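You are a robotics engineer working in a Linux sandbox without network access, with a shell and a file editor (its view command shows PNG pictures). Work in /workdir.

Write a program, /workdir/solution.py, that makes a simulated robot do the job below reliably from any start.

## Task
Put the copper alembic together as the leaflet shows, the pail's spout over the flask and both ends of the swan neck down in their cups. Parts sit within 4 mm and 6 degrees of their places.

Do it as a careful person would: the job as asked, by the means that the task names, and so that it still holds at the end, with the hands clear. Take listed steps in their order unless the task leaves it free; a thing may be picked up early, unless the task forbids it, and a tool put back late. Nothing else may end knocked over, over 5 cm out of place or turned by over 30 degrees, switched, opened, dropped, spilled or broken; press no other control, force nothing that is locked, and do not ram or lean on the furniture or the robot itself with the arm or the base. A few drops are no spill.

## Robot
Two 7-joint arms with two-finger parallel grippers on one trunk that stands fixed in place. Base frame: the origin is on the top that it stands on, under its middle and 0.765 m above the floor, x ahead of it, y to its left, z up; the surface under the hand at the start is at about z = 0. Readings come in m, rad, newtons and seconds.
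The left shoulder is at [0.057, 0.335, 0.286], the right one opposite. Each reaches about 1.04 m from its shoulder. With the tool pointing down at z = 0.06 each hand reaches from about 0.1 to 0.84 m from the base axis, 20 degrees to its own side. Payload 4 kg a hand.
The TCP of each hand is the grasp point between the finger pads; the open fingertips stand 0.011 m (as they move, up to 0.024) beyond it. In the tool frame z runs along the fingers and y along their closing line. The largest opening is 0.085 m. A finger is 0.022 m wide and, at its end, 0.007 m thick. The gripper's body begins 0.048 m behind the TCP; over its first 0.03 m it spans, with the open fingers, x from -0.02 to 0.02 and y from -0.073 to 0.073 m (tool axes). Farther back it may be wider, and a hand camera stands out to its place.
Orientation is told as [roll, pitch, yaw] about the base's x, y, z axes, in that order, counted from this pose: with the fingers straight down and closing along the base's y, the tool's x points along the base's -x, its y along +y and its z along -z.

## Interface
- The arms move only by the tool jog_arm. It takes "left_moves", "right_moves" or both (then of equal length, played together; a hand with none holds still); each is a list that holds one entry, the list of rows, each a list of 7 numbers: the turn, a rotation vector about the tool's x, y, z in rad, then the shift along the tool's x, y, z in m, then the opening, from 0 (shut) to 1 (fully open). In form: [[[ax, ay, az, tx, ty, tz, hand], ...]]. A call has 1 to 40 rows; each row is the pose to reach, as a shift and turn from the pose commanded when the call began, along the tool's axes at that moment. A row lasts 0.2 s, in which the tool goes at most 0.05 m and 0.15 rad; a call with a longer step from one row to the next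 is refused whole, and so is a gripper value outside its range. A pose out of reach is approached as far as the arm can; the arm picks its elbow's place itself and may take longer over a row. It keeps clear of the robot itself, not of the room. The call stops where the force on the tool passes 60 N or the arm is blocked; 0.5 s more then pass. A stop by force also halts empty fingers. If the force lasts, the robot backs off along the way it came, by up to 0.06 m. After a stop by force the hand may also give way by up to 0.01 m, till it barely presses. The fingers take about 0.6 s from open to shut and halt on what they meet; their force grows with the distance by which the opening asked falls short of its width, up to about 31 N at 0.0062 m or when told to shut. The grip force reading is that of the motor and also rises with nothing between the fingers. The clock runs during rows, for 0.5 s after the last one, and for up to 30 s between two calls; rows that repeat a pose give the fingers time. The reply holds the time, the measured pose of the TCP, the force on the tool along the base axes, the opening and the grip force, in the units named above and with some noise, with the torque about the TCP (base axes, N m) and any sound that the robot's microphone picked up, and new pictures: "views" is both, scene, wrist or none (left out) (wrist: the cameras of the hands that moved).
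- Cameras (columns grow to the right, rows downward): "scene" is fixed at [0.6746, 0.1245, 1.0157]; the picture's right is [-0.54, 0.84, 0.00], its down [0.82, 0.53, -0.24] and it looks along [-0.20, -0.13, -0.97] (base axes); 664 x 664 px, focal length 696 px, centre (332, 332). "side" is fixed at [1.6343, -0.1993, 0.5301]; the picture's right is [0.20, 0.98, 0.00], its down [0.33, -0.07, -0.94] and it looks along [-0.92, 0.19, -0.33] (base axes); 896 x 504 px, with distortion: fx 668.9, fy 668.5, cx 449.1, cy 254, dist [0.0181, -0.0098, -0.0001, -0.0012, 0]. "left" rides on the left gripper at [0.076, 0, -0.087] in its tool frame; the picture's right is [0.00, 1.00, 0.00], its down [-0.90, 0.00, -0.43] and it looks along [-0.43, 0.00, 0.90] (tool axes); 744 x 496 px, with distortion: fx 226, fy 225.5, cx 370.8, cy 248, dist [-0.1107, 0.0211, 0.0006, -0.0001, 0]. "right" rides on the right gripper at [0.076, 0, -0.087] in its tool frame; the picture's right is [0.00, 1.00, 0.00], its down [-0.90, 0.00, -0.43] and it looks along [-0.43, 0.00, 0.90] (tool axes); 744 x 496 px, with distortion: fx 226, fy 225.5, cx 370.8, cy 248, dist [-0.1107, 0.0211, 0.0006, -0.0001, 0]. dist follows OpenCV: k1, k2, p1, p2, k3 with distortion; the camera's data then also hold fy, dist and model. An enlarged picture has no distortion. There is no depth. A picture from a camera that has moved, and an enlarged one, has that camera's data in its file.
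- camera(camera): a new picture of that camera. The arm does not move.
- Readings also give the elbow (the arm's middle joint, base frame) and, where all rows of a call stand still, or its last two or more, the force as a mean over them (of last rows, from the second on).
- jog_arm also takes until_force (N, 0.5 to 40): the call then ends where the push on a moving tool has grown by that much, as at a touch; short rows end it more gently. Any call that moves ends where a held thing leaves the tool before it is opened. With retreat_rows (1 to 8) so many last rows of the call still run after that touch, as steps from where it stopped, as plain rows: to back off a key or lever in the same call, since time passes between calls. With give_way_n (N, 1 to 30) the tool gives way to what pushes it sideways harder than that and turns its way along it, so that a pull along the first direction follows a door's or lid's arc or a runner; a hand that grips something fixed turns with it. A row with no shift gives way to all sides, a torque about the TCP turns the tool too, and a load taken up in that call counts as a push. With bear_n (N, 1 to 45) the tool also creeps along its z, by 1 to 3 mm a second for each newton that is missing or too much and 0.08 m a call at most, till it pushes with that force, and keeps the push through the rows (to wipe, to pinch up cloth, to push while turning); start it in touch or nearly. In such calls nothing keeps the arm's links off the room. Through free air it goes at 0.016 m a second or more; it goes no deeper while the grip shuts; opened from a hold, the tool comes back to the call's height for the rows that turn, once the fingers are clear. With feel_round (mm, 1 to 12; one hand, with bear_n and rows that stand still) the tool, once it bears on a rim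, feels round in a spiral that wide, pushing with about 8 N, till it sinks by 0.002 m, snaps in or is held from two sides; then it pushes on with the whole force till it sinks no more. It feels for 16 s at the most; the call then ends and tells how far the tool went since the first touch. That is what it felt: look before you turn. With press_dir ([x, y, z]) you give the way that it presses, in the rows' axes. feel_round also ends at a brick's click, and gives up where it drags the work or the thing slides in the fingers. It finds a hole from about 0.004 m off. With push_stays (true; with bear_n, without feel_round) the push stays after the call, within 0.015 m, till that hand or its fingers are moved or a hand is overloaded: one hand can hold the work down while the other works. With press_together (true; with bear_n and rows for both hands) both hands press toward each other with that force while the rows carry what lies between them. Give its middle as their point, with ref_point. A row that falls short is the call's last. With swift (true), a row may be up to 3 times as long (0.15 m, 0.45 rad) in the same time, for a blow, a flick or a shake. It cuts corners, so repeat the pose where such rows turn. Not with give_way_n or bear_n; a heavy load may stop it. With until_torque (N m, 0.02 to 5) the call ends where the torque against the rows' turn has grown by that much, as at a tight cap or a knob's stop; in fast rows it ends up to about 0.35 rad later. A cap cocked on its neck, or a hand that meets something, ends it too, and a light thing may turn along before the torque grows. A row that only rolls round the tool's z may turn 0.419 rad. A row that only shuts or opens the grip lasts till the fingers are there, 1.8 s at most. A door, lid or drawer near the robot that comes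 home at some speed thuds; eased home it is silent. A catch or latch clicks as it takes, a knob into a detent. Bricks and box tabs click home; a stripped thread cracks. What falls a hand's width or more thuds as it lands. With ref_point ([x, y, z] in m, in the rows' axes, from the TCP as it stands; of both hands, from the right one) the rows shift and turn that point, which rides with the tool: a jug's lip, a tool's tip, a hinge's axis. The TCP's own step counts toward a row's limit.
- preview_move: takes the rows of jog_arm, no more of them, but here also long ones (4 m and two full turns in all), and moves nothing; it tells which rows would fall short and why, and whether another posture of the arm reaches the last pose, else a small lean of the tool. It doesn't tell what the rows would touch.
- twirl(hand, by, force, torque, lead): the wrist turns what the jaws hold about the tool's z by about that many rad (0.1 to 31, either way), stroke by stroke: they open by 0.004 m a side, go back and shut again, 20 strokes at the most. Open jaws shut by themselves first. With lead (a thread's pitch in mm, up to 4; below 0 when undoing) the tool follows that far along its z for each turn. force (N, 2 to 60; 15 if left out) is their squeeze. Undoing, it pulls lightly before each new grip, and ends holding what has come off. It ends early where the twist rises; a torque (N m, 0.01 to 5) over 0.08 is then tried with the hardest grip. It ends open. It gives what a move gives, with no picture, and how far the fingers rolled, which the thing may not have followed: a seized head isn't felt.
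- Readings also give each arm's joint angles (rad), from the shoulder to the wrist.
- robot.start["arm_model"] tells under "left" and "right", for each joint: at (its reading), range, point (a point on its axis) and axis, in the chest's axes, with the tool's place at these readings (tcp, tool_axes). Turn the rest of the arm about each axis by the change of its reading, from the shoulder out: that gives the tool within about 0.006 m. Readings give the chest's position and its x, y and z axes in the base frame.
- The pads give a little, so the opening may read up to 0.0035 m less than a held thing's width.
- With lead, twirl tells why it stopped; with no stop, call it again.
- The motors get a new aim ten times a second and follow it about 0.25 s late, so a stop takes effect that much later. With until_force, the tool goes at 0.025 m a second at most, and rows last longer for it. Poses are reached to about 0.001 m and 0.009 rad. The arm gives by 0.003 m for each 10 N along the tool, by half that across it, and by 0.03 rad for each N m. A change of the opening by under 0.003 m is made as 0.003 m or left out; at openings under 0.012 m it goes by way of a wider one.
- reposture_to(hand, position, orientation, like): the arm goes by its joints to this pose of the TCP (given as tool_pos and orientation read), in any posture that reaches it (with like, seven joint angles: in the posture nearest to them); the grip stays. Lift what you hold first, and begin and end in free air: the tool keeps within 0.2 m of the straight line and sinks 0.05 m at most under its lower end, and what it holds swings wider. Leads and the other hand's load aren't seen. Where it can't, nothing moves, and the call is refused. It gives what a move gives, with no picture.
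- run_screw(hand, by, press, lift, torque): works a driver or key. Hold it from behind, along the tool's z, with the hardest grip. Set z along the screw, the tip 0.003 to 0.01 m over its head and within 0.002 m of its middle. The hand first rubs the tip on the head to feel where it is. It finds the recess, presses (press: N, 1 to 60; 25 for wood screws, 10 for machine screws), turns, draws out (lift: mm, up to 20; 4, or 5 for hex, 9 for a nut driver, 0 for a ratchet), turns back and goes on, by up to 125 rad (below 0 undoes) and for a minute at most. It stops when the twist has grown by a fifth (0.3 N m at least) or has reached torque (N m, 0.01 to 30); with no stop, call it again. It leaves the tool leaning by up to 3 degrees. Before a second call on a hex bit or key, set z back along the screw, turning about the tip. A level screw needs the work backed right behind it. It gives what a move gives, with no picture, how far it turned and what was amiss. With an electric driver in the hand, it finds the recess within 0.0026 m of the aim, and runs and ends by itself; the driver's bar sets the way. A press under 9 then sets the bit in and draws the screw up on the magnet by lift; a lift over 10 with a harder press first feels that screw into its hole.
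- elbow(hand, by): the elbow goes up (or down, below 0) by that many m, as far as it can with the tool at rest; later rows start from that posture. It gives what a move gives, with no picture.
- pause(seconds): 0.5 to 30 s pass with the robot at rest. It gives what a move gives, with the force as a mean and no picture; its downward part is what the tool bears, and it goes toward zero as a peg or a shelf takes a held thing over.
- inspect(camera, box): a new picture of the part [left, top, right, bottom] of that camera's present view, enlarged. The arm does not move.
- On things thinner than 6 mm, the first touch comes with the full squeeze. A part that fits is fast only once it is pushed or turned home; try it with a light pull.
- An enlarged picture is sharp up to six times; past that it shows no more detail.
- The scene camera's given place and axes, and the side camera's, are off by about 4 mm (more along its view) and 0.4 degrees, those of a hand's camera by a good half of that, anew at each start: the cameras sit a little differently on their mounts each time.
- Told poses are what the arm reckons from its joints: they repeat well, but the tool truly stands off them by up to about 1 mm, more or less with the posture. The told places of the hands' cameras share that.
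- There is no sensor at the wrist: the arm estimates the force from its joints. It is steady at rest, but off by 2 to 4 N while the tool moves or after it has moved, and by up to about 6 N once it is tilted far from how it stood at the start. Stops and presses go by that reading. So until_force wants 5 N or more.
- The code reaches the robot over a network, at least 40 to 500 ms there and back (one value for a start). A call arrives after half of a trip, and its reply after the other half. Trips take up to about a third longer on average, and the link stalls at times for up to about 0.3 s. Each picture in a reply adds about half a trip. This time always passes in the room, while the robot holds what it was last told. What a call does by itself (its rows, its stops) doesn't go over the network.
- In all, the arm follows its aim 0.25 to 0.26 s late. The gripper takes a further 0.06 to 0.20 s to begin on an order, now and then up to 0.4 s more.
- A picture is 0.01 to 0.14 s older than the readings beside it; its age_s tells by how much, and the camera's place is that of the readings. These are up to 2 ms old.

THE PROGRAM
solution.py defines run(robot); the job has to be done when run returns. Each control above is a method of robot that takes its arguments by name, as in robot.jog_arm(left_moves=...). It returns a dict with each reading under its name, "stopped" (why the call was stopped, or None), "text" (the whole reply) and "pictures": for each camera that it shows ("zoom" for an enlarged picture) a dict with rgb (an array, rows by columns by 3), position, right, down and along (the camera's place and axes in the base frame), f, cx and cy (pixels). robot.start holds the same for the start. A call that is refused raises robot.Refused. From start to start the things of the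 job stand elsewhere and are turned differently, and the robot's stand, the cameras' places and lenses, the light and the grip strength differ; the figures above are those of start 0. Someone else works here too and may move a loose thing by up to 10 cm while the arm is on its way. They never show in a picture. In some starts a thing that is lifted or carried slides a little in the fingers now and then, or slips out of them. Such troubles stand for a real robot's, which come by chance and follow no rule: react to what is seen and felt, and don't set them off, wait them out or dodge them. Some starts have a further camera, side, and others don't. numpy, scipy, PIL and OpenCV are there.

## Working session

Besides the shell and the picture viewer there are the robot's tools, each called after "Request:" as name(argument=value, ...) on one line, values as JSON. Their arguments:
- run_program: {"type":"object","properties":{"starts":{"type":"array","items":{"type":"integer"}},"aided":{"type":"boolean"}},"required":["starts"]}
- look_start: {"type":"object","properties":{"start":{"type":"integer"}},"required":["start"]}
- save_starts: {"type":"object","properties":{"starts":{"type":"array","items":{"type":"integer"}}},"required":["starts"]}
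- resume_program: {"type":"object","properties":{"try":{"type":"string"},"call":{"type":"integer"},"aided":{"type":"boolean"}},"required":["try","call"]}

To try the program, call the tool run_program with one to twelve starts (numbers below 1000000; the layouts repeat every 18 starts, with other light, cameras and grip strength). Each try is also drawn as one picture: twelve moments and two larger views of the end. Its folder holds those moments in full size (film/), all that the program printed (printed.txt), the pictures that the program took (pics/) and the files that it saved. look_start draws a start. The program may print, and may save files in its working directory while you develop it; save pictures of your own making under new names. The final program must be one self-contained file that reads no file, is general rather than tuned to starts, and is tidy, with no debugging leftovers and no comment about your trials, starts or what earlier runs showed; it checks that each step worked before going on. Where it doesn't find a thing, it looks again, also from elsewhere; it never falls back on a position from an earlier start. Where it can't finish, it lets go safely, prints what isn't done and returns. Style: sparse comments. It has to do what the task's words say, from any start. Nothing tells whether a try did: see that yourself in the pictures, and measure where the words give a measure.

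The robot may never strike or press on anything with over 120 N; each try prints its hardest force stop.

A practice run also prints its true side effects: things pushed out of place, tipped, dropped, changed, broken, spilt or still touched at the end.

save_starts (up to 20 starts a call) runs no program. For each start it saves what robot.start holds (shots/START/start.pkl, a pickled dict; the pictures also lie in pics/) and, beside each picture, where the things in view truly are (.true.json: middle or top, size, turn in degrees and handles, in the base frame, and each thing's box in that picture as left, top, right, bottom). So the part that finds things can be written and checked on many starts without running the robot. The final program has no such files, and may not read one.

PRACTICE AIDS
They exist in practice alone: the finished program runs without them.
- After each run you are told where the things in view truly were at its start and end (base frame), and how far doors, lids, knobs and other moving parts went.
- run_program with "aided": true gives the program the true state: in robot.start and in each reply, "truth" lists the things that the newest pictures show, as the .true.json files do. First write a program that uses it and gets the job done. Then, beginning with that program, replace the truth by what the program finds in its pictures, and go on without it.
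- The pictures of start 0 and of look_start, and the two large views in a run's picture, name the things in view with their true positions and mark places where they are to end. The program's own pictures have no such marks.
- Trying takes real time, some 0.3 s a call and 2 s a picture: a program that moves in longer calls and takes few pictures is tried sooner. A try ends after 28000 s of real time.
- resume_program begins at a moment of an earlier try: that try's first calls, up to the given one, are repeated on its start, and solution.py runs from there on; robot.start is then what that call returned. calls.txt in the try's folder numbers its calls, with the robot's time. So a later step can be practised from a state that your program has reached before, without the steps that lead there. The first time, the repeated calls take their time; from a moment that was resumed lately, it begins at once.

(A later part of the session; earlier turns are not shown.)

```bash
cd /workdir; cat src/80_job.py
```

```text
# ---------------------------------------------------------------- the job

LEVEL = np.array([3 * MM, 3 * MM, 0, 0, 0, 0])
TURNING = LEVEL + [0, 0, 0, 0, 0, 0.05]
FREE = np.array([5 * MM] * 3 + [0.15] * 3)
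CIRCLE = np.array([bearing(angle) for angle in HEADINGS])
SWEEP = np.array([(0.34, 0.31, 0), (0.44, 0.16, 0), (0.56, 0.06, 0), (0.68, -0.02, 0), (0.77, -0.14, 0)])
SLANTS = (0, 0), (0.9, 0.12), (-0.9, 0.12)
MERITS = 1.0, 0.85, 0.75   # what a find needs after one, two and three sweeps
PRESENT = 0.65             # the evidence that it takes to believe a close look
OVER_PARTS = 0.145         # an empty hand travels this high, in case a part has been moved
HOVER = 24 * MM            # a part waits this high over the rim of its socket
TRIES = 8


def around(name, pose, margin):
    points = pose.out(skin(name, 8 * MM))
    return (points[:, None] + margin * np.vstack([np.eye(3)[:2], -np.eye(3)[:2]])).reshape(-1, 3)


class Job:
    def __init__(self, robot):
        self.robot = robot
        self.arms = [Arm(robot, side) for side in ("left", "right")]
        self.table = Table()
        self.carried = self.home = self.first_views = None

    # ---- moving

    def travel(self, arm, goal, load=None):
        """Goes there over all that is known, once the other arm is out of the way; by its rest pose if need be."""
        room = self.table.room()
        for other in self.arms:
            if other is not arm and max(apart(other.aim, other.rest)) > 0.03:
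                other.follow(room.way(other, other.aim, other.rest, hand_points(other.width), OVER_PARTS), 0.03)
        hand = hand_points(max(arm.width, arm.opening))
        body, lowest, step = (hand, OVER_PARTS, 0.03) if load is None else (np.vstack([hand, load]), 0.0, 0.022)
        try:
            ways = [room.way(arm, arm.aim, goal, body, lowest)]
        except NoWay:
            ways = [room.way(arm, *ends, body, lowest) for ends in ((arm.aim, arm.rest), (arm.rest, goal))]
        for way in ways:
            arm.follow(way, step)

    def look(self, spot, height, swing=0.0, back=0.0):
        """Brings a hand's camera about that high over the spot and that far short of it; gives the arm."""
        room, body = self.table.room(), hand_points(OPEN)
        options = [(abs(short - back) + 0.04 * abs(veer) + higher + 0.03 * (apart(arm.aim, arm.rest)[0] < 0.03)
                    - 0.15 * arm.sign * spot[1], arm, short, swing + veer, height + higher)
                   for arm in self.arms for short in np.arange(0, 0.5, 0.04) for veer in (0, 0.5, -0.5, 1, -1)
                   for higher in (0, 0.04, 0.08, 0.14)]
        for _, arm, short, veer, high in sorted(options, key=lambda option: option[0]):
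            heading = np.arctan2(*(spot - arm.shoulder)[1::-1]) + veer
            R = attitude(heading, 0.18 + np.arctan2(short, high))
            tool = Pose(spot - short * bearing(heading) + high * UP - R @ arm.lens.p, R)
            if room.passes(arm, tool, body, 0.05) and room.lift(tool.out(body), 0.028) == 0:
                try:
                    self.travel(arm, tool)
                    return arm
                except NoWay:
                    pass
        raise Trouble("no hand can get a view")

    # ---- finding

    def sweep(self, number):
        """Takes a camera over the table, from another side each time; gives the arm and the spot under it."""
        number %= len(SLANTS)
        for spot in SWEEP[::(-1) ** number]:
            yield self.look(spot, 0.42, *SLANTS[number]), spot

    def find_furniture(self, first):
        table, views, wanted = self.table, [], FURNITURE
        left, right = self.arms
        for arm, tool in ((right, Pose((0.34, -0.25, 0.42), attitude(0, 0.55))),
                          (left, Pose((0.42, 0.04, 0.42), attitude(-1.0, 0.85)))):
            self.travel(arm, tool)
            views.append(arm.overview())
        table.flowers = find_flowers(views)
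        for number, bar in enumerate(MERITS, first):
            views += [arm.overview() for arm, _ in self.sweep(number)]
            table.things = {name: pose for name, pose in table.things.items() if name not in (*wanted, *PARTS)}
            table.search(wanted, Relief(views, *AREA, 5 * MM), bar)
            wanted = [name for name in wanted if name not in table.things]
            if not wanted:
                break
        if "stand" in wanted:
            raise Trouble("the stand is not to be seen")
        self.look_down("stand", 0.2)

    def find_parts(self, first):
        """Finds all parts that are not on the stand; for what it misses it looks again from elsewhere."""
        table, views = self.table, []
        table.things = {name: pose for name, pose in table.things.items() if name not in PARTS or name in table.placed}
        for number, bar in enumerate(MERITS, first):
            if not table.missing():
                break
            latest = [arm.view(spot + 0.23 * CIRCLE) for arm, spot in self.sweep(number)]
            views, self.first_views = views + latest, self.first_views or latest
            relief = Relief(views, *AREA, 2 * MM)
            table.search(table.missing(), relief, bar)
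            if "neck" in table.things:
                table.things.setdefault("rack", table.things["neck"])
            self.find_fallen(latest, table.lying_neck(relief) if "neck" in table.missing() else [])

    def find_fallen(self, views, hints):
        """Studies the places where something new lies. Each find may set a neighbour apart."""
        table, visited = self.table, []
        for _ in range(len(hints) + len(table.missing()) + 2):
            known = {name: pose for name, pose in table.things.items() if name in PARTS}
            spots = [spot for spot in hints + newcomers(self.first_views, views, known)
                     if all(np.linalg.norm((spot - other)[:2]) > 0.015 for other in visited)]
            if not (spots and table.missing()):
                return
            visited.append(spots[0])
            self.study(table.missing(), spots[0])

    def study(self, names, spot):
        """Looks at a place from three sides and measures the one of the parts that is there; tells whether one is."""
        table, reach = self.table, max(map(size_of, names)) + 0.03
        views = [self.look(spot, 0.22, *slant).view(spot + reach * CIRCLE, table.screens(*names)) for slant in SLANTS]
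        name, fit = max(((name, table.fit(name, spot, views)) for name in names), key=lambda find: find[1].evidence)
        if fit.evidence > PRESENT:
            table.things[name] = fit.pose
            table.unsure.pop(name, None)
        return fit.evidence > PRESENT

    def look_down(self, name, height=0.16, aside=(0, 0, 0)):
        """Looks down on a thing, or past it, to tell how it is turned."""
        table, pose = self.table, self.table.things[name]
        arm = self.look(pose.out(aside) + height_of(name) * UP, height)
        view = arm.view(around(name, pose, 0.04), table.screens(name))
        pieces = [piece for piece in body_of(name) if piece is not HELIX]
        fit = refine([view], pieces, slide(view, pieces, pose, 10 * MM), LEVEL if name in PARTS else TURNING)
        if name in PARTS:
            part = PARTS[name]
            pose = swivel([view], part.mark, SHAPES[name], fit.pose, np.radians(np.arange(0, 360 / part.ways, 2)))
            fit = refine([view], pieces + part.mark, pose, TURNING)
        self.believe(name, fit, 12 * MM)

    def find_turn(self, name):
        self.look_down(name)
        if name == "coil":   # from straight above, its cup hides most of the lead
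            self.look_down(name, aside=0.07 * bearing(0.6))
        return self.table.things[name].yaw

    def examine(self, name, closely):
        """Takes the looks that a part needs before its grip is chosen."""
        things = self.table.things
        if name in self.table.placed:
            closely = apart(things[name], self.table.seat(name))[0] > 4 * MM
        if (closely or things[name].lean > 0.01) and not self.study([name], things[name].out(middle_of(name))):
            raise Trouble(f"the {name} is not where it was")
        if PARTS[name].mark and name != "neck" and things[name].lean < 0.1:
            self.find_turn(name)

    def believe(self, name, fit, leeway):
        if fit.evidence < PRESENT or np.linalg.norm(fit.pose.p - self.table.things[name].p) > leeway:
            raise Trouble(f"the {name} is not where it was")
        self.table.things[name] = fit.pose

    def locate(self, name, arm, reach):
        """Measures a part that stands before the hand."""
        pose, pieces = self.table.things[name], SHAPES[name]
        if name == "neck" and max(apart(pose, self.table.things.get("rack", Pose())) / [8 * MM, 0.06]) < 1:
            pieces = pieces + SHAPES["rack"]
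        view = arm.view(around(name, pose, reach), self.table.screens(name, "rack"))
        freedom = TURNING if PARTS[name].mark or pose.lean > 0.1 else LEVEL
        fit = refine([view], pieces, slide(view, pieces, pose, reach), freedom, pivot=middle_of(name))
        if fit.seen > 0.25:   # else a neighbour hides it, and the grip has to tell
            self.believe(name, fit, 7 * MM)

    def side_view(self, pose):
        """A picture of the neck from the camera that is most square to it, trued up on the parts around it."""
        things, marks = self.table.things, ("helmet", "pail", "coil")
        arm = max(self.arms, key=lambda arm: abs(unit(pose.into((arm.pose @ arm.lens).p))[1]))
        view = arm.view(np.vstack([around(name, things[name], 0.01) for name in marks] + [around("neck", pose, 0.01)]))
        hands, shifts = [(fingers(arm.width), arm.pose) for arm in self.arms], []
        for name in marks:
            view.screens = hands + self.table.screens(name, "neck") + [(SHAPES["neck"], pose)]
            axes = view.axes(things[name].p)
            start = slide(view, body_of(name), things[name], 7 * MM, axes.T[:2])
            shifts.append(things[name].p - refine([view], body_of(name), start, LEVEL, axes=axes).pose.p)
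        view.camera, view.screens = view.camera.moved(np.median(shifts, 0)), hands + self.table.screens("neck")
        return view

    def sight(self, name, pose, arm):
        if name == "neck" and abs(unit(pose.into((arm.pose @ arm.lens).p) - middle_of(name))[1]) < 0.5:
            return self.side_view(pose)
        return arm.view(around(name, pose, 0.01), self.table.screens(name))

    def in_hand(self, plan, view=None):
        """Checks that the part is still in the fingers and measures how it sits there now."""
        self.check_grip(plan)
        name, tool = plan.name, plan.arm.pose
        pivot, pose = plan.pinch, tool @ plan.held
        view = view or self.sight(name, pose, plan.arm)

        def fit_from(pose):
            return refine([view], SHAPES[name], pose, [2 * MM, 0.3 * MM, 1.5 * MM, 0.005, 0.03, 0.005],
                          pivot=pivot, axes=tool.R)

        swung = (pose @ Pose(pivot, turn(angle * tool.R[:, 1] @ pose.R)) @ Pose(-pivot)
                 for angle in np.radians(range(-12, 13, 3)))
        fit, slid = fit_from(pose), max((fit_from(slide(view, SHAPES[name], start, 10 * MM, tool.R.T[[0, 2]]))
                                         for start in swung), key=lambda fit: fit.evidence)
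        if slid.evidence > fit.evidence + 0.1:
            fit = slid
        if fit.evidence < 0.5:
            raise Trouble(f"the {name} has shifted in the hand")
        plan.held = tool.inv() @ fit.pose

    def check_grip(self, plan):
        if abs(plan.arm.width - plan.width) > 5 * MM:
            raise Trouble(f"the {plan.name} is not in the hand")

    def sits(self, name, arm):
        """Whether a part is on its seat; None if it does not show there at all."""
        table, pieces, pose = self.table, SHAPES[name], self.table.things[name]
        view = self.sight(name, pose, arm)
        pose = slide(view, pieces, pose, 8 * MM, view.axes(pose.p).T[:2])
        fit = refine([view], pieces, pose, [3 * MM] * 3 + [0.03] * 3)
        if fit.evidence < PRESENT or not top_shows(view, name, fit.pose):
            return None
        seat = Pose(table.seat(name).p).spun(fit.pose.yaw)
        miss = fit.pose.out(skin(name, 8 * MM)) - seat.out(skin(name, 8 * MM))
        right = bool(np.linalg.norm(miss[:, :2], axis=1).max() < 4.5 * MM and miss[:, 2].max() < 3.5 * MM)
        table.things[name] = seat if right else fit.pose
        return right

    def audit(self):
        """Looks from several sides at what shows on the stand, and strikes off what is not on its seat."""
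        table = self.table
        table.things.update(table.ghosts())
        table.placed.update(table.unsure)
        table.unsure.clear()
        for name in reversed(PARTS):
            if name in table.placed and (name == "flask" or not table.cover(name)):
                verdicts = []
                for swing, _ in SLANTS:
                    if True not in verdicts:
                        arm = self.look(table.things[name].p + height_of(name) * UP, 0.16, swing, 0.08)
                        verdicts.append(self.sits(name, arm))
                settled = name == "coil" and name in table.seated
                right = True in verdicts and (settled or self.turned_right(name))
                table.seated.discard(name)
                if right:
                    table.seated.add(name)
                elif set(verdicts) == {None}:
                    table.placed.remove(name)
                    table.unsure[name] = table.things["stand"].inv() @ table.things.pop(name)

    def turned_right(self, name):
        """Whether the pail's spout is over the flask, or the coil is in line with the stand."""
        if name not in ("pail", "coil"):
            return True
        yaw, things = self.find_turn(name), self.table.things
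        line = things["flask"].p - things["pail"].p if name == "pail" else things["stand"].R[:, 0]
        return abs(wrap(yaw - np.arctan2(line[1], line[0]))) < 0.07

    # ---- handling

    def take(self, plan):
        name, arm, things = plan.name, plan.arm, self.table.things
        arm.opening = OPEN
        self.travel(arm, plan.tool(things[name]) @ plan.away)
        self.locate(name, arm, 15 * MM)
        arm.opening = min(plan.width + 12 * MM, OPEN)
        arm.go(plan.tool(things[name]) @ plan.away)
        if not arm.go(plan.tool(things[name]), step=0.012, until_force=9):
            raise Trouble(f"the hand met something by the {name}")
        self.locate(name, arm, 6 * MM)
        if abs(arm.pose.into(plan.tool(things[name]).p)[1]) > 1.2 * MM:
            arm.go(plan.tool(things[name]))
        arm.grip(0)
        self.check_grip(plan)
        self.carried, self.home, pinch = plan, things.pop(name), plan.pinch
        self.table.placed.discard(name)
        self.table.seated.discard(name)
        plan.held = arm.pose.inv() @ self.home
        plan.held.p[1] -= plan.held.out(pinch)[1]

    def sockets(self, name):
        bases = {PARTS[name].base: PARTS[name].socket}
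        return {**bases, "helmet": SHAPES["helmet"]} if name == "neck" else bases

    def lookout(self, plan, height):
        """A pose beside the seat from which the camera sees the socket past the part."""
        name, arm, table = plan.name, plan.arm, self.table
        room, body = table.room(), np.vstack([hand_points(arm.width), plan.load])
        over = plan.tool(table.seat(name) @ plan.stance, PARTS[name].depth * MM + height)

        def merit(tool):
            screens = [(fingers(arm.width), tool), (SHAPES[name], tool @ plan.held), ([DISH], table.things["stand"])]
            view, sights = View(arm.whole, tool @ arm.lens, screens), []
            for base, pieces in self.sockets(name).items():
                points, _, seen = outline(view, pieces, table.things[base], 5 * MM)
                sights.append(seen and seen * unit(view.camera.p - table.things[base].out(points.mean(0)))[2])
            return min(sights) - np.linalg.norm(tool.p - over.p) - 0.3 * np.linalg.norm(tool.p - arm.aim.p)

        tools = [over.moved(aside * bearing(angle) + higher * UP) for angle in HEADINGS[::2]
                 for aside, higher in ((0.035, 0.0), (0.06, 0.0), (0.09, 0.0), (0.06, 0.04), (0.09, 0.04))]
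        tools = [tool for tool in tools if room.lift(tool.out(body), 0.014) == 0 and room.passes(arm, tool, body, 0.02)]
        return max(tools, key=merit, default=over)

    def measure_sockets(self, plan, height):
        name, arm, things = plan.name, plan.arm, self.table.things
        self.travel(arm, self.lookout(plan, height), plan.load)
        sockets = self.sockets(name)
        points = [things[base].out(piece.skin(8 * MM)) for base in sockets for piece in sockets[base]]
        view = arm.view(np.vstack(points + [around(name, arm.pose @ plan.held, 8 * MM)]))
        self.in_hand(plan, None if name == "neck" else view)
        view.screens += [(SHAPES[name], arm.pose @ plan.held), ([DISH], things["stand"])]
        for base, pieces in sockets.items():
            self.believe(base, refine([view], pieces, slide(view, pieces, things[base], 7 * MM), LEVEL), 8 * MM)

    def lower(self, plan, place, depth, play):
        """Lets the part down into a place that deep; tells whether it got within the play of the bottom."""
        arm = plan.arm
        self.travel(arm, plan.tool(place, depth + HOVER), plan.load)
        arm.go(plan.tool(place, depth + play + 6 * MM))
        self.in_hand(plan)
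        arm.go(plan.tool(place, depth + play + MM))
        for stir in (1.3 * MM, 0):
            arm.go(plan.tool(place, -0.7 * play), step=0.005, until_force=10)
            self.check_grip(plan)
            if plan.name == "neck" or arm.pose.p[2] > plan.tool(place, play).p[2]:
                self.in_hand(plan)
            short = arm.pose.p[2] - plan.tool(place).p[2]
            if short < play:
                return np.abs(arm.pose.out(plan.load) - plan.tool(place).out(plan.load)).max() < 2.5 * play
            if stir:
                arm.jog([plan.tool(place.moved(stir * way), short - 2 * MM) for way in CIRCLE[::2]])
        return False

    def release(self, plan, place):
        self.table.things[plan.name], self.carried = place, None
        plan.arm.withdraw(plan.arm.aim.R @ plan.away.p)

    def put(self, plan):
        name, table = plan.name, self.table
        if not table.placed:   # the empty stand is loose, so it is first checked from above its dish
            self.measure_sockets(plan, 0.09)
        for _ in range(2):
            self.measure_sockets(plan, HOVER)
            place = table.seat(name) @ plan.stance
            if self.lower(plan, place, PARTS[name].depth * MM, 2.2 * MM):
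                table.placed.add(name)
                self.release(plan, place)
                if not (self.sits(name, plan.arm) and self.turned_right(name)):
                    raise Trouble(f"the {name} does not sit right")
                table.seated.add(name)
                if name == "coil" and not self.turned_right("pail"):
                    table.seated.remove("pail")
                    raise Trouble("the pail has turned")
                return
            plan.arm.go(plan.tool(place, PARTS[name].depth * MM + HOVER))
        raise Trouble(f"the {name} does not go in")

    def set_down(self, plan):
        if not self.lower(plan, plan.spot @ plan.stance, 0, 5 * MM):
            raise Trouble(f"something is in the way of the {plan.name}")
        self.release(plan, plan.result)

    def mount(self, name, again):
        """Takes a part to its seat, after standing it up or making room for it if need be."""
        table = self.table
        if name not in table.things:
            raise Trouble(f"the {name} is not to be seen")
        while cover := table.cover(name):
            plan = next(table.shifts(self.arms, cover), None)
            if cover == "neck" or not plan:
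                raise Trouble(f"the {cover} is in the way of the {name}")
            self.take(plan)
            self.set_down(plan)
        for move in range(5):
            self.examine(name, again or move > 0)
            plan = table.advance(self.arms, name) or table.detour(self.arms, name)
            if plan.name != name:
                self.examine(plan.name, False)
                plan = table.detour(self.arms, name)
            self.take(plan)
            if not plan.spot:
                return self.put(plan)
            self.set_down(plan)
        raise Trouble(f"the {name} cannot be brought to its seat")

    def free_hands(self):
        """Sets down what is still held where it came from, and draws the hands back."""
        plan, table = self.carried, self.table
        if plan:
            plan.arm.grip(0)
        if plan and plan.arm.width > 4 * MM:
            hanging = np.vstack([plan.load, plan.load - 0.02 * plan.arm.pose.R[2]])
            self.travel(plan.arm, plan.tool(self.home, 0.05), hanging)
            plan.arm.go(plan.tool(self.home, -1.5 * MM), step=0.005, until_force=8)
            self.release(plan, self.home)
        elif plan:
            self.carried = None
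            if not plan.spot:
                seat = table.seat(plan.name) @ plan.stance
                if np.linalg.norm((plan.tool(seat).p - plan.arm.pose.p)[:2]) < 0.02:
                    table.unsure[plan.name] = table.things["stand"].inv() @ seat
        for arm in self.arms:
            if arm.opening < OPEN:
                arm.withdraw(0.06 * UP)

    def assemble(self):
        """Works through the parts; after any trouble it frees its hands and takes stock again."""
        table, setbacks = self.table, []
        for arm in self.arms:
            arm.unwind()
            arm.calibrate()
        while table.remaining() and setbacks.count(len(table.seated)) < TRIES and len(setbacks) < 3 * TRIES:
            try:
                self.free_hands()
                self.audit()
                first = max(setbacks.count(len(table.seated)) - 1, 0)
                if not table.placed:
                    self.find_furniture(first)
                    self.audit()
                self.find_parts(first)
                while table.remaining():
                    self.mount(table.remaining()[0], len(table.seated) in setbacks)
            except Exception as trouble:   # also a refused call, or a picture that cannot be measured
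                print(f"Setback: {trouble}.")
                setbacks.append(len(table.seated))

    def finish(self):
        try:
            self.free_hands()
            for arm in self.arms:
                self.travel(arm, arm.rest)
        except (Trouble, self.robot.Refused) as trouble:
            print(f"The arms stay where they are: {trouble}.")
        missing = ", ".join(self.table.remaining())
        print(f"Not in place: {missing}." if missing else "The alembic is put together.")


def run(robot):
    job = Job(robot)
    job.assemble()
    job.finish()
```

```bash
cd /workdir; cat src/00_head.py src/20_parts.py src/60_find.py
```

```text
"""Builds the table alembic from its ten parts, in the order of the leaflet.

The parts are found and measured by laying models of their outlines over the pictures.
Grips and ways are chosen with a model of the hand and of what stands around it.
"""
from dataclasses import dataclass, replace
from functools import cache, cached_property
from itertools import islice

import cv2
import numpy as np
from scipy import ndimage
from scipy.spatial.transform import Rotation

MM = 0.001
UP = np.array([0.0, 0.0, 1.0])


def unit(v):
    return v / np.maximum(np.linalg.norm(v, axis=-1, keepdims=True), 1e-12)


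def wrap(angle):
    return (angle + np.pi) % (2 * np.pi) - np.pi


def turn(vector):
    return Rotation.from_rotvec(vector).as_matrix()


def turn_of(matrix):
    return Rotation.from_matrix(matrix).as_rotvec()


def bearing(angle):
    return np.array([np.cos(angle), np.sin(angle), 0.0])


class Pose:
    def __init__(self, p=(0, 0, 0), R=None):
        self.p = np.array(p, float)
        self.R = np.eye(3) if R is None else R

    def __matmul__(self, other):
        return Pose(self.out(other.p), self.R @ other.R)

    def inv(self):
        return Pose(-self.p @ self.R, self.R.T)

    def out(self, points):
        return np.asarray(points) @ self.R.T + self.p

    def into(self, points):
        return (np.asarray(points) - self.p) @ self.R

    def moved(self, shift):
        return Pose(self.p + shift, self.R)

    def spun(self, angle):
        return Pose(self.p, self.R @ turn(angle * UP))

    def toward(self, other, share):
        return Pose(self.p + share * (other.p - self.p), turn(share * turn_of(other.R @ self.R.T)) @ self.R)

    @property
    def yaw(self):
        return np.arctan2(self.R[1, 0], self.R[0, 0])

    @property
    def lean(self):
        return np.arccos(np.clip(self.R[2, 2], -1, 1))


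def apart(a, b):
    """The distance and the angle between two poses."""
    return np.array([np.linalg.norm(a.p - b.p), np.arccos(np.clip((np.sum(a.R * b.R) - 1) / 2, -1, 1))])


def cup(top):
    return [(10, top - 0.5), (9.6, top), (7.5, top), (5.3, top - 2.2), (5.3, top - 12), (0, top - 12)]


def ring(inner, outer, low, high, at=0.0):
    profile = [(inner, low), (outer, low), (outer, high), (inner + 1.1, high), (inner, high - 1.1)]
    return Turned(profile, profile[2:], at)


def ferrule(at, tip):
    profile = [(0, 0), (2.8, 0), (4.5, 3), (4.5, 10), (7.5, 10), (7.5, 19), (0, 19)]
    return Turned([(r, z + tip) for r, z in profile], [(7.5, 19 + tip)], at)


def post(at, top):
    return Turned([(0, -4), (10.3, -4), (10.3, top), (0, top)], [(10.3, top)], at)


def helix(radius, low, high, turns):
    angle = np.linspace(0, 2 * np.pi * turns, 200)
    return list(zip(radius * np.cos(angle), radius * np.sin(angle), np.linspace(low, high, 200)))


INNER_RING, OUTER_RING = ring(20.7, 23.9, 18, 21.6, -68), ring(38.7, 43, 18, 22, -68)
SMALL_RING = ring(18.6, 21.9, 18, 21.8, 102)
DISH = Turned([(0, 88), (34, 88), (34, 98), (30.6, 98), (29.5, 97), (29.5, 92), (0, 92)], [(34, 98), (30.6, 98)], 44)
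SPOUT = Tube([(29, 0, 14), (52, 0, 12.4), (55.5, 0, 11.2), (58, 0, 8), (58, 0, 4)], 2.6)
BARS = [Block((*(36 * bearing(a)[:2]), 26.5), (2, 4, 17.5), a * UP) for a in np.radians(range(0, 360, 60))]
HELIX = Tube(helix(23, 2.5, 57, 5), 2.5)
END_FOR_END = Pose(59.5 * MM * UP, turn([np.pi, 0, 0]))
LEAD = Tube([(23, 0, 57), (17.1, 11, 60.5), (5.9, 7.7, 62.5), (0, 0, 70), (0, 0, 84)], 2.5)
TRAY = [Block((side * 117, 0, 6.3), (2.4, 149.4, 6.3)) for side in (1, -1)] + [
    Block((0, side * 147, 6.3), (119.4, 2.4, 6.3)) for side in (1, -1)] + [Block((0, 0, 4), (116, 146, 4))]

SHAPES = dict(
    stand=[INNER_RING, OUTER_RING, SMALL_RING, DISH, Block((0, 0, 9), (130, 60, 9))],
    burner=[Turned([(0, 0), (18.5, 0), (20, 2), (20, 20), (16, 25), (7, 27), (7, 32), (2.8, 32), (2.8, 39), (0, 39)],
                   [(7, 32), (2.8, 39)])],
    brazier=[Turned([(35, 0), (37, 0), (38, 1), (38, 9), (35, 9)]),
             Turned([(34, 44), (38, 44), (38, 58), (35.7, 58), (34, 56.4)]), *BARS],
    boiler=[Turned([(0, 0), (30.5, 0), (33.5, 3), (33.5, 8), (39, 8), (45, 20), (47.5, 33), (46.3, 46), (39, 60),
                    (28, 68), (28, 88), (26.8, 88), (25.5, 86), (25.5, 66), (20, 66), (20, 10), (0, 10)],
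                   [(28, 88), (26.8, 88), (20, 66)])],
    sieve=[Turned([(0, 0), (23.5, 0), (24.1, 0.6), (24.1, 3), (6, 3), (6, 27.8), (4.8, 29), (0, 29)], [(4.8, 29)])],
    column=[Turned([(0, 20), (21.5, 20), (21.5, 0), (23, 0), (25, 2), (25, 10), (29, 10), (29, 14), (28, 15), (28, 56),
                    (29, 60), (26.8, 60), (25.4, 57.5), (25.4, 44), (0, 44)], [(21.5, 0), (29, 60), (26.8, 60)])],
    helmet=[Turned([(0, 0), (23, 0), (25, 2), (25, 10), (28, 10), (28, 12.5), (26.5, 14), (29.5, 20), (30, 28),
                    (27, 38), (18.5, 46), (10.5, 51), (9, 55), (10, 55)] + cup(68), cup(68)[2:4])],
    flask=[Turned([(0, 0), (16, 0), (18, 2), (18, 28), (15, 37), (8, 44), (8, 54), (9.5, 56), (7, 56), (7, 50),
                   (0, 50)], [(9.5, 56), (7, 56)])],
    pail=[Turned([(0, 0), (27.5, 0), (29, 1.5), (29, 72), (30, 75), (27.4, 75), (26.4, 72), (26.4, 3), (0, 3)],
                 [(30, 75), (27.4, 75)]), SPOUT],
    coil=[Turned([(0, 84), (8, 84), (10, 87)] + cup(105), cup(105)[2:4]), HELIX, LEAD],
    neck=[ferrule(-56, 64), ferrule(56, 0),
          Tube([(x, 0, z) for x, z in [(-56, 83), (-56, 97), (-54.6, 101.8), (-52, 107.5), (-45, 113.3), (-33, 118.5),
                                       (-27, 119.5), (-21, 118.6), (38, 93.6), (42.5, 90.9), (46.5, 85.7), (54.9, 67),
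                                       (56, 62), (56, 19)]], 5.15)],
    rack=[post(-56, 74), post(56, 10)],
    tray=TRAY,
    second_tray=TRAY,
    leaflet=[Block((0, -19, 132.5), (211, 0.6, 152), (-0.511, 0, 0))])

# The logarithms of red to green, of blue to green and of green.
COPPER, BRASS, FELT = (0.52, -0.37, 4.7), (0.31, -0.62, 4.95), (0.08, -0.05, 5.25)
TINTS = dict(stand=(0.33, -0.21, 4.6), tray=FELT, second_tray=FELT, leaflet=(0.1, -0.06, 5.25), boiler=COPPER,
             pail=COPPER, column=(0.53, -0.12, 4.45), helmet=COPPER, brazier=(0.13, -0.04, 4.45), sieve=BRASS,
             burner=BRASS, flask=(0.08, 0.11, 5.0), coil=COPPER, neck=COPPER)


@dataclass
class Hold:
    """A round place by which a part can be taken when it has fallen over, in mm and degrees."""
    width: float
    height: float
    aside: float = 0.0
    slant: float = 0.0


@dataclass
class Part:
    """How a part is held and where it belongs. Lengths are in mm, heights over its foot."""
    base: str             # what it rests on
    seat: tuple           # its place in the frame of that
    socket: list          # the pieces of the base that receive it
    depth: float          # how far it sinks in
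    width: float          # across the grip
    grip: float           # height of the middle of the grip
    floor: float          # the fingers stay above this
    holds: list
    mark: list = None     # the pieces that show how it is turned
    ways: int = 24        # in how many ways round it can be seated


NECK_HOLDS = [Hold(10, 32, 56), Hold(10, 50, 56), Hold(10, 76.4, 50.7, -24), Hold(10, 98.7, 26, -67),
              Hold(10, 106.1, 8.5, -67), Hold(10, 113.5, -9, -67), Hold(10, 93, -56)]
PARTS = dict(
    burner=Part("stand", (-68, 0, 18), [INNER_RING, OUTER_RING], 4, 40, 16, 8, [Hold(40, 12)]),
    brazier=Part("stand", (-68, 0, 18), [OUTER_RING], 4, 76, 47, 30, [Hold(76, 51), Hold(76, 5)], BARS, 6),
    boiler=Part("brazier", (0, 0, 49), SHAPES["brazier"][:2], 9, 56, 78, 69, [Hold(56, 84)]),
    sieve=Part("boiler", (0, 0, 66), SHAPES["boiler"], 22, 12, 24, 8, [Hold(12, 20), Hold(48, 2)]),
    column=Part("boiler", (0, 0, 78), SHAPES["boiler"], 10, 57, 45, 20, [Hold(57, 36), Hold(57, 20)]),
    helmet=Part("column", (0, 0, 50), SHAPES["column"], 10, 20, 61, 52, [Hold(20, 67), Hold(60, 27), Hold(50, 2)]),
    flask=Part("stand", (102, 0, 18), [SMALL_RING], 4, 36, 21, 9, [Hold(36, 20), Hold(36, 8)]),
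    pail=Part("stand", (44, 0, 92), [DISH], 6, 59, 61, 30, [Hold(59, 46), Hold(58, 20)], [SPOUT], 1),
    coil=Part("pail", (0, 0, 3), SHAPES["pail"][:1], 72, 20, 96, 80, [Hold(20, 98), Hold(51, 38)], [LEAD], 1),
    neck=Part("coil", (-56, 0, 95), SHAPES["coil"][:1], 10, 10, 106, 90, NECK_HOLDS, SHAPES["neck"], 1))
FALLEN = 0.6


@cache
def skin(name, spacing):
    return np.vstack([piece.skin(spacing) for piece in SHAPES[name]])


def height_of(name):
    return skin(name, 8 * MM)[:, 2].max()


def middle_of(name):
    return height_of(name) / 2 * UP


def body_of(name):
    """The pieces of a thing that look the same however it is turned, or all of them."""
    return [piece for piece in SHAPES[name] if piece not in (SPOUT, LEAD, *BARS)]


def stances(name, R, angles):
    """Poses in which a thing rests on a level top over the origin: with that attitude, turned by each angle."""
    lowest = min((piece.skin(2 * MM) @ R[2]).min() for piece in body_of(name))
    first = Pose([*-(R @ middle_of(name))[:2], -lowest], R)
    return [Pose().spun(angle) @ first for angle in angles]


def size_of(name):
    """How far a thing reaches from its middle."""
    return np.linalg.norm(skin(name, 8 * MM) - middle_of(name), axis=1).max()


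# ---------------------------------------------------------------- searching the table

AREA = (0.1, -0.45), (1.02, 0.6)


def disc(radius, step, heights):
    line = step * np.arange(-int(radius / step), int(radius / step) + 1)
    points = np.stack(np.meshgrid(line, line, heights), -1).reshape(-1, 3)
    return points[np.hypot(*points.T[:2]) <= radius]


def plane(low, high, cell, height=0.0):
    return np.dstack(np.meshgrid(*(np.arange(a, b, cell) for a, b in zip(low, high)), [height], indexing="ij"))


class Relief:
    """The edges in several pictures, laid into level planes. They agree at the height of the rim that made them."""

    def __init__(self, views, low, high, cell):
        self.views, self.cell = views, cell
        self.grid = plane(low, high, cell)
        self.layers = {}

    def layer(self, level):
        if level not in self.layers:
            total, count = np.zeros((*self.grid.shape[:2], 2), np.float32), 0.7
            for view in self.views:
                spots = self.grid + 2 * level * self.cell * UP
                coarse = view.shows(view.project(spots[::8, ::8]), -30)
                if not coarse.any():
                    continue
                part = tuple(slice(max(8 * at.min() - 8, 0), 8 * at.max() + 8) for at in np.nonzero(coarse))
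                pixels = view.project(spots[part])
                colours = view.sample(pixels, 0.4 * self.cell * view.focal[0] / view.camera.p[2])
                shown = np.zeros(total.shape[:2], np.float32)
                shown[part] = view.shows(pixels)
                total[part] += grain(colours) * shown[part][..., None]
                count = count + shown
            self.layers[level] = (total / np.atleast_3d(count)).astype(np.float32)
        return self.layers[level]

    def candidates(self, pieces, stances, count):
        """The likeliest places of a thing, each in the best of the stances, with their scores."""
        size = np.array(self.grid.shape[:2])
        best, choice = np.full(size, -1.0, np.float32), np.zeros(size, int)
        edges = rims(pieces, stances[0].R)
        for index, stance in enumerate(stances):
            points, tangents = edges @ stances[0].R @ stance.R.T
            cells = np.rint((points + stance.p) / self.cell / [1, 1, 2]).astype(int)
            score = np.zeros(size, np.float32)
            for (*shift, level), way in zip(cells, tangents @ [1, 1j, 0]):
                here = tuple(slice(max(-s, 0), n - max(s, 0)) for s, n in zip(shift, size))
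                there = tuple(slice(max(s, 0), n + min(s, 0)) for s, n in zip(shift, size))
                score[here] += cv2.transform(self.layer(level)[there], np.array([[(way ** 2).real, -(way ** 2).imag]]))
            score /= len(points)
            choice[score > best] = index
            best = np.maximum(best, score)
        peaks = np.argwhere(best == ndimage.maximum_filter(best, 13))
        peaks = peaks[np.argsort(-best[tuple(peaks.T)])[:count]]
        return [(float(best[i, j]), stances[choice[i, j]].moved(self.grid[i, j])) for i, j in peaks]


def rims(pieces, R, count=120):
    """Level edges of a thing that show from above and around it, with their tangents."""
    found = []
    for angle in np.radians([45, 135, 225, 315]):
        eye = (0.18 * bearing(angle) + 0.42 * UP) @ R
        points, tangents = (np.vstack(x) for x in zip(*(piece.edges(eye, 3 * MM) for piece in pieces)))
        keep = np.abs(tangents @ R[2]) < 0.7
        keep[keep] = ~hidden(points[keep], eye, [(pieces, Pose())])
        found.append(np.stack([points, tangents])[:, keep] @ R.T)
    found = np.hstack(found)
    return found[:, np.random.default_rng(0).permutation(found.shape[1])[:count]]


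def attitudes(name):
    """A part standing, leaning and lying in all directions. Off its rack, the neck rests on both its ends."""
    if name == "neck":
        ways = [np.eye(3)] + [turn([lean, 0, 0]) @ turn([0, -0.5, 0]) for lean in np.radians(range(-120, 121, 15))]
    else:
        ways = [turn([lean, 0, 0]) for lean in np.radians(range(0, 181, 15))]
    for R in ways:
        swing = size_of(name) * (1 if name == "neck" else R[2, 1])
        yield from stances(name, R, np.linspace(0, 2 * np.pi, int(2 * np.pi * swing / (9 * MM)) + 1, False))


def probe(views, pieces, pose, shifts, blur):
    """The best of many shifts of a thing, by its edges in several enlarged pictures."""
    score, count = np.zeros(len(shifts)), 1
    for view in views:
        points, normals, _ = outline(view, pieces, pose, 4 * MM)
        if len(points):
            cells = np.rint(view.project(pose.out(points)) / (3 * MM * view.scale(pose.p)))
            spread = np.unique(cells @ [1, 1j], return_index=True)[1]
            points, normals = view.camera.into(pose.out(points[spread])), normals[spread]
            x, y, z = np.float32(points.T[:, None]) + np.float32(shifts @ view.camera.R).T[..., None]
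            fx, fy, cx, cy = np.float32([*view.focal, *view.centre])
            edges = cv2.remap(view.grain(blur), x / z * fx + cx, y / z * fy + cy, cv2.INTER_NEAREST)
            score += edges.reshape(len(shifts), -1) @ np.complex64((normals @ [1, 1j]) ** 2).view(np.float32)
            count += len(points)
    return Fit(pose.moved(shifts[score.argmax()]), score.max() / count ** 0.75)


def find_flowers(views):
    """Where the leaves in the pictures agree, or None."""
    grid = plane((0.2, -0.8), (1.1, 0.8), 0.01)
    score = np.ones((6, *grid.shape[:2]))
    for view in views:
        red, green, blue = cv2.split(cv2.GaussianBlur(view.rgb.astype(np.float32), (0, 0), 1))
        leaves = cv2.GaussianBlur(np.float32((green > 1.06 * red + 2) & (green > 0.95 * blue)), (0, 0), 4)
        score *= [cv2.remap(leaves, np.float32(view.project(grid + z * UP)), None, cv2.INTER_LINEAR)
                  for z in np.linspace(0.2, 0.3, 6)]
    score = ndimage.gaussian_filter(score.mean(0), 3)
    weight = np.maximum(score - score.max() / 2, 0)
    return np.tensordot(weight, grid, 2)[:2] / weight.sum() if score.max() > 0.03 else None


def newcomers(earlier, views, known):
    """Places away from the known things with edges that earlier pictures from there lack; the largest first."""
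    grid = plane(*AREA, 3 * MM, 0.02)
    total, count = np.zeros(grid.shape[:2]), 0.7
    for old, new in ((old, new) for old in earlier for new in views if apart(old.camera, new.camera)[0] < 0.01):
        was, now = (np.linalg.norm(cv2.morphologyEx(view.sample(view.project(grid)), cv2.MORPH_GRADIENT, None), axis=2)
                    for view in (old, new))
        free = np.ones(new.size[::-1], np.uint8)
        for name, pose in known.items():
            cv2.fillConvexPoly(free, cv2.convexHull(np.int32(new.project(pose.out(skin(name, 8 * MM))))), 0)
        free = cv2.remap(free, np.float32(new.project(grid)), None, cv2.INTER_NEAREST) * old.shows(old.project(grid))
        free = cv2.erode(free, None, iterations=2)
        total, count = total + free * np.clip((now - cv2.dilate(was, None) - 10) / 30, 0, 1), count + free
    score = np.maximum(ndimage.gaussian_filter(total / count, 5) - 0.05, 0)
    patches, number = ndimage.label(score)
    weights = sorted((score * (patches == patch + 1) for patch in range(number)), key=np.sum, reverse=True)
    return [np.tensordot(weight, grid, 2) / weight.sum() for weight in weights if weight.sum() > 2]


def top_shows(view, name, pose):
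    """Whether the top of a part is there. Its foot tells little, as it looks much like the empty socket."""
    points, normals, _ = outline(view, SHAPES[name], pose, MM)
    top, blur = points[:, 2] > 0.65 * height_of(name), max(0.7, 0.2 * MM * view.scale(pose.p))
    return top.any() and agreement(view, view.project(pose.out(points[top]))[None], normals[top], blur).mean() > 0.25


def likeness(views, name, pose):
    """From 0 to 1, how well the colour at a place suits the thing."""
    points = skin(name, 5 * MM)
    points = pose.out(points[np.random.default_rng(0).permutation(len(points))[:150]])
    colours = np.vstack([view.rgb[tuple(pixels[view.shows(pixels)].astype(int).T[::-1])]
                         for view, pixels in ((view, view.project(points)) for view in views)])
    red, green, blue = np.median(np.log(colours + 20.0), 0)
    return np.exp(-np.sum((np.subtract((red - green, blue - green, green), TINTS[name]) / [0.3, 0.25, 0.8]) ** 2))


class Lead:
    """A place where a thing may stand."""

    def __init__(self, name, pose, score, views):
        self.name, self.pose, self.score = name, pose, score
        self.points = pose.out(skin(name, 8 * MM))
        self.views = [view for view in views if view.shows(view.project(self.points[::5])).mean() > 0.5]
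        self.tint = likeness(self.views, name, pose) if self.views else 0.0

    @cached_property
    def merit(self):
        """Fits the thing in each picture by itself, and weighs the evidence."""
        pieces, start = body_of(self.name), self.pose
        size = max(1.0, np.ptp(self.points, axis=0).max() / 0.1)
        freedom = [2 * MM * size] * 2 + [0, 0, 0, 0.05 * (size > 1)]
        fits = [refine([view], pieces, slide(view, pieces, start, 6 * MM * size), freedom, (2 * size, size, 1))
                for view in self.views]
        weights = np.array([fit.seen for fit in fits]) + 1e-6
        evidence = np.array([fit.evidence for fit in fits])
        mean = np.average([np.r_[fit.pose.p, turn_of(fit.pose.R @ start.R.T)] for fit in fits], 0,
                          weights * np.maximum(evidence, 0.01) ** 4)
        self.pose = Pose(mean[:3], turn(mean[3:]) @ start.R)
        return (self.score + np.average(evidence, 0, weights)) * self.tint ** 0.25
```

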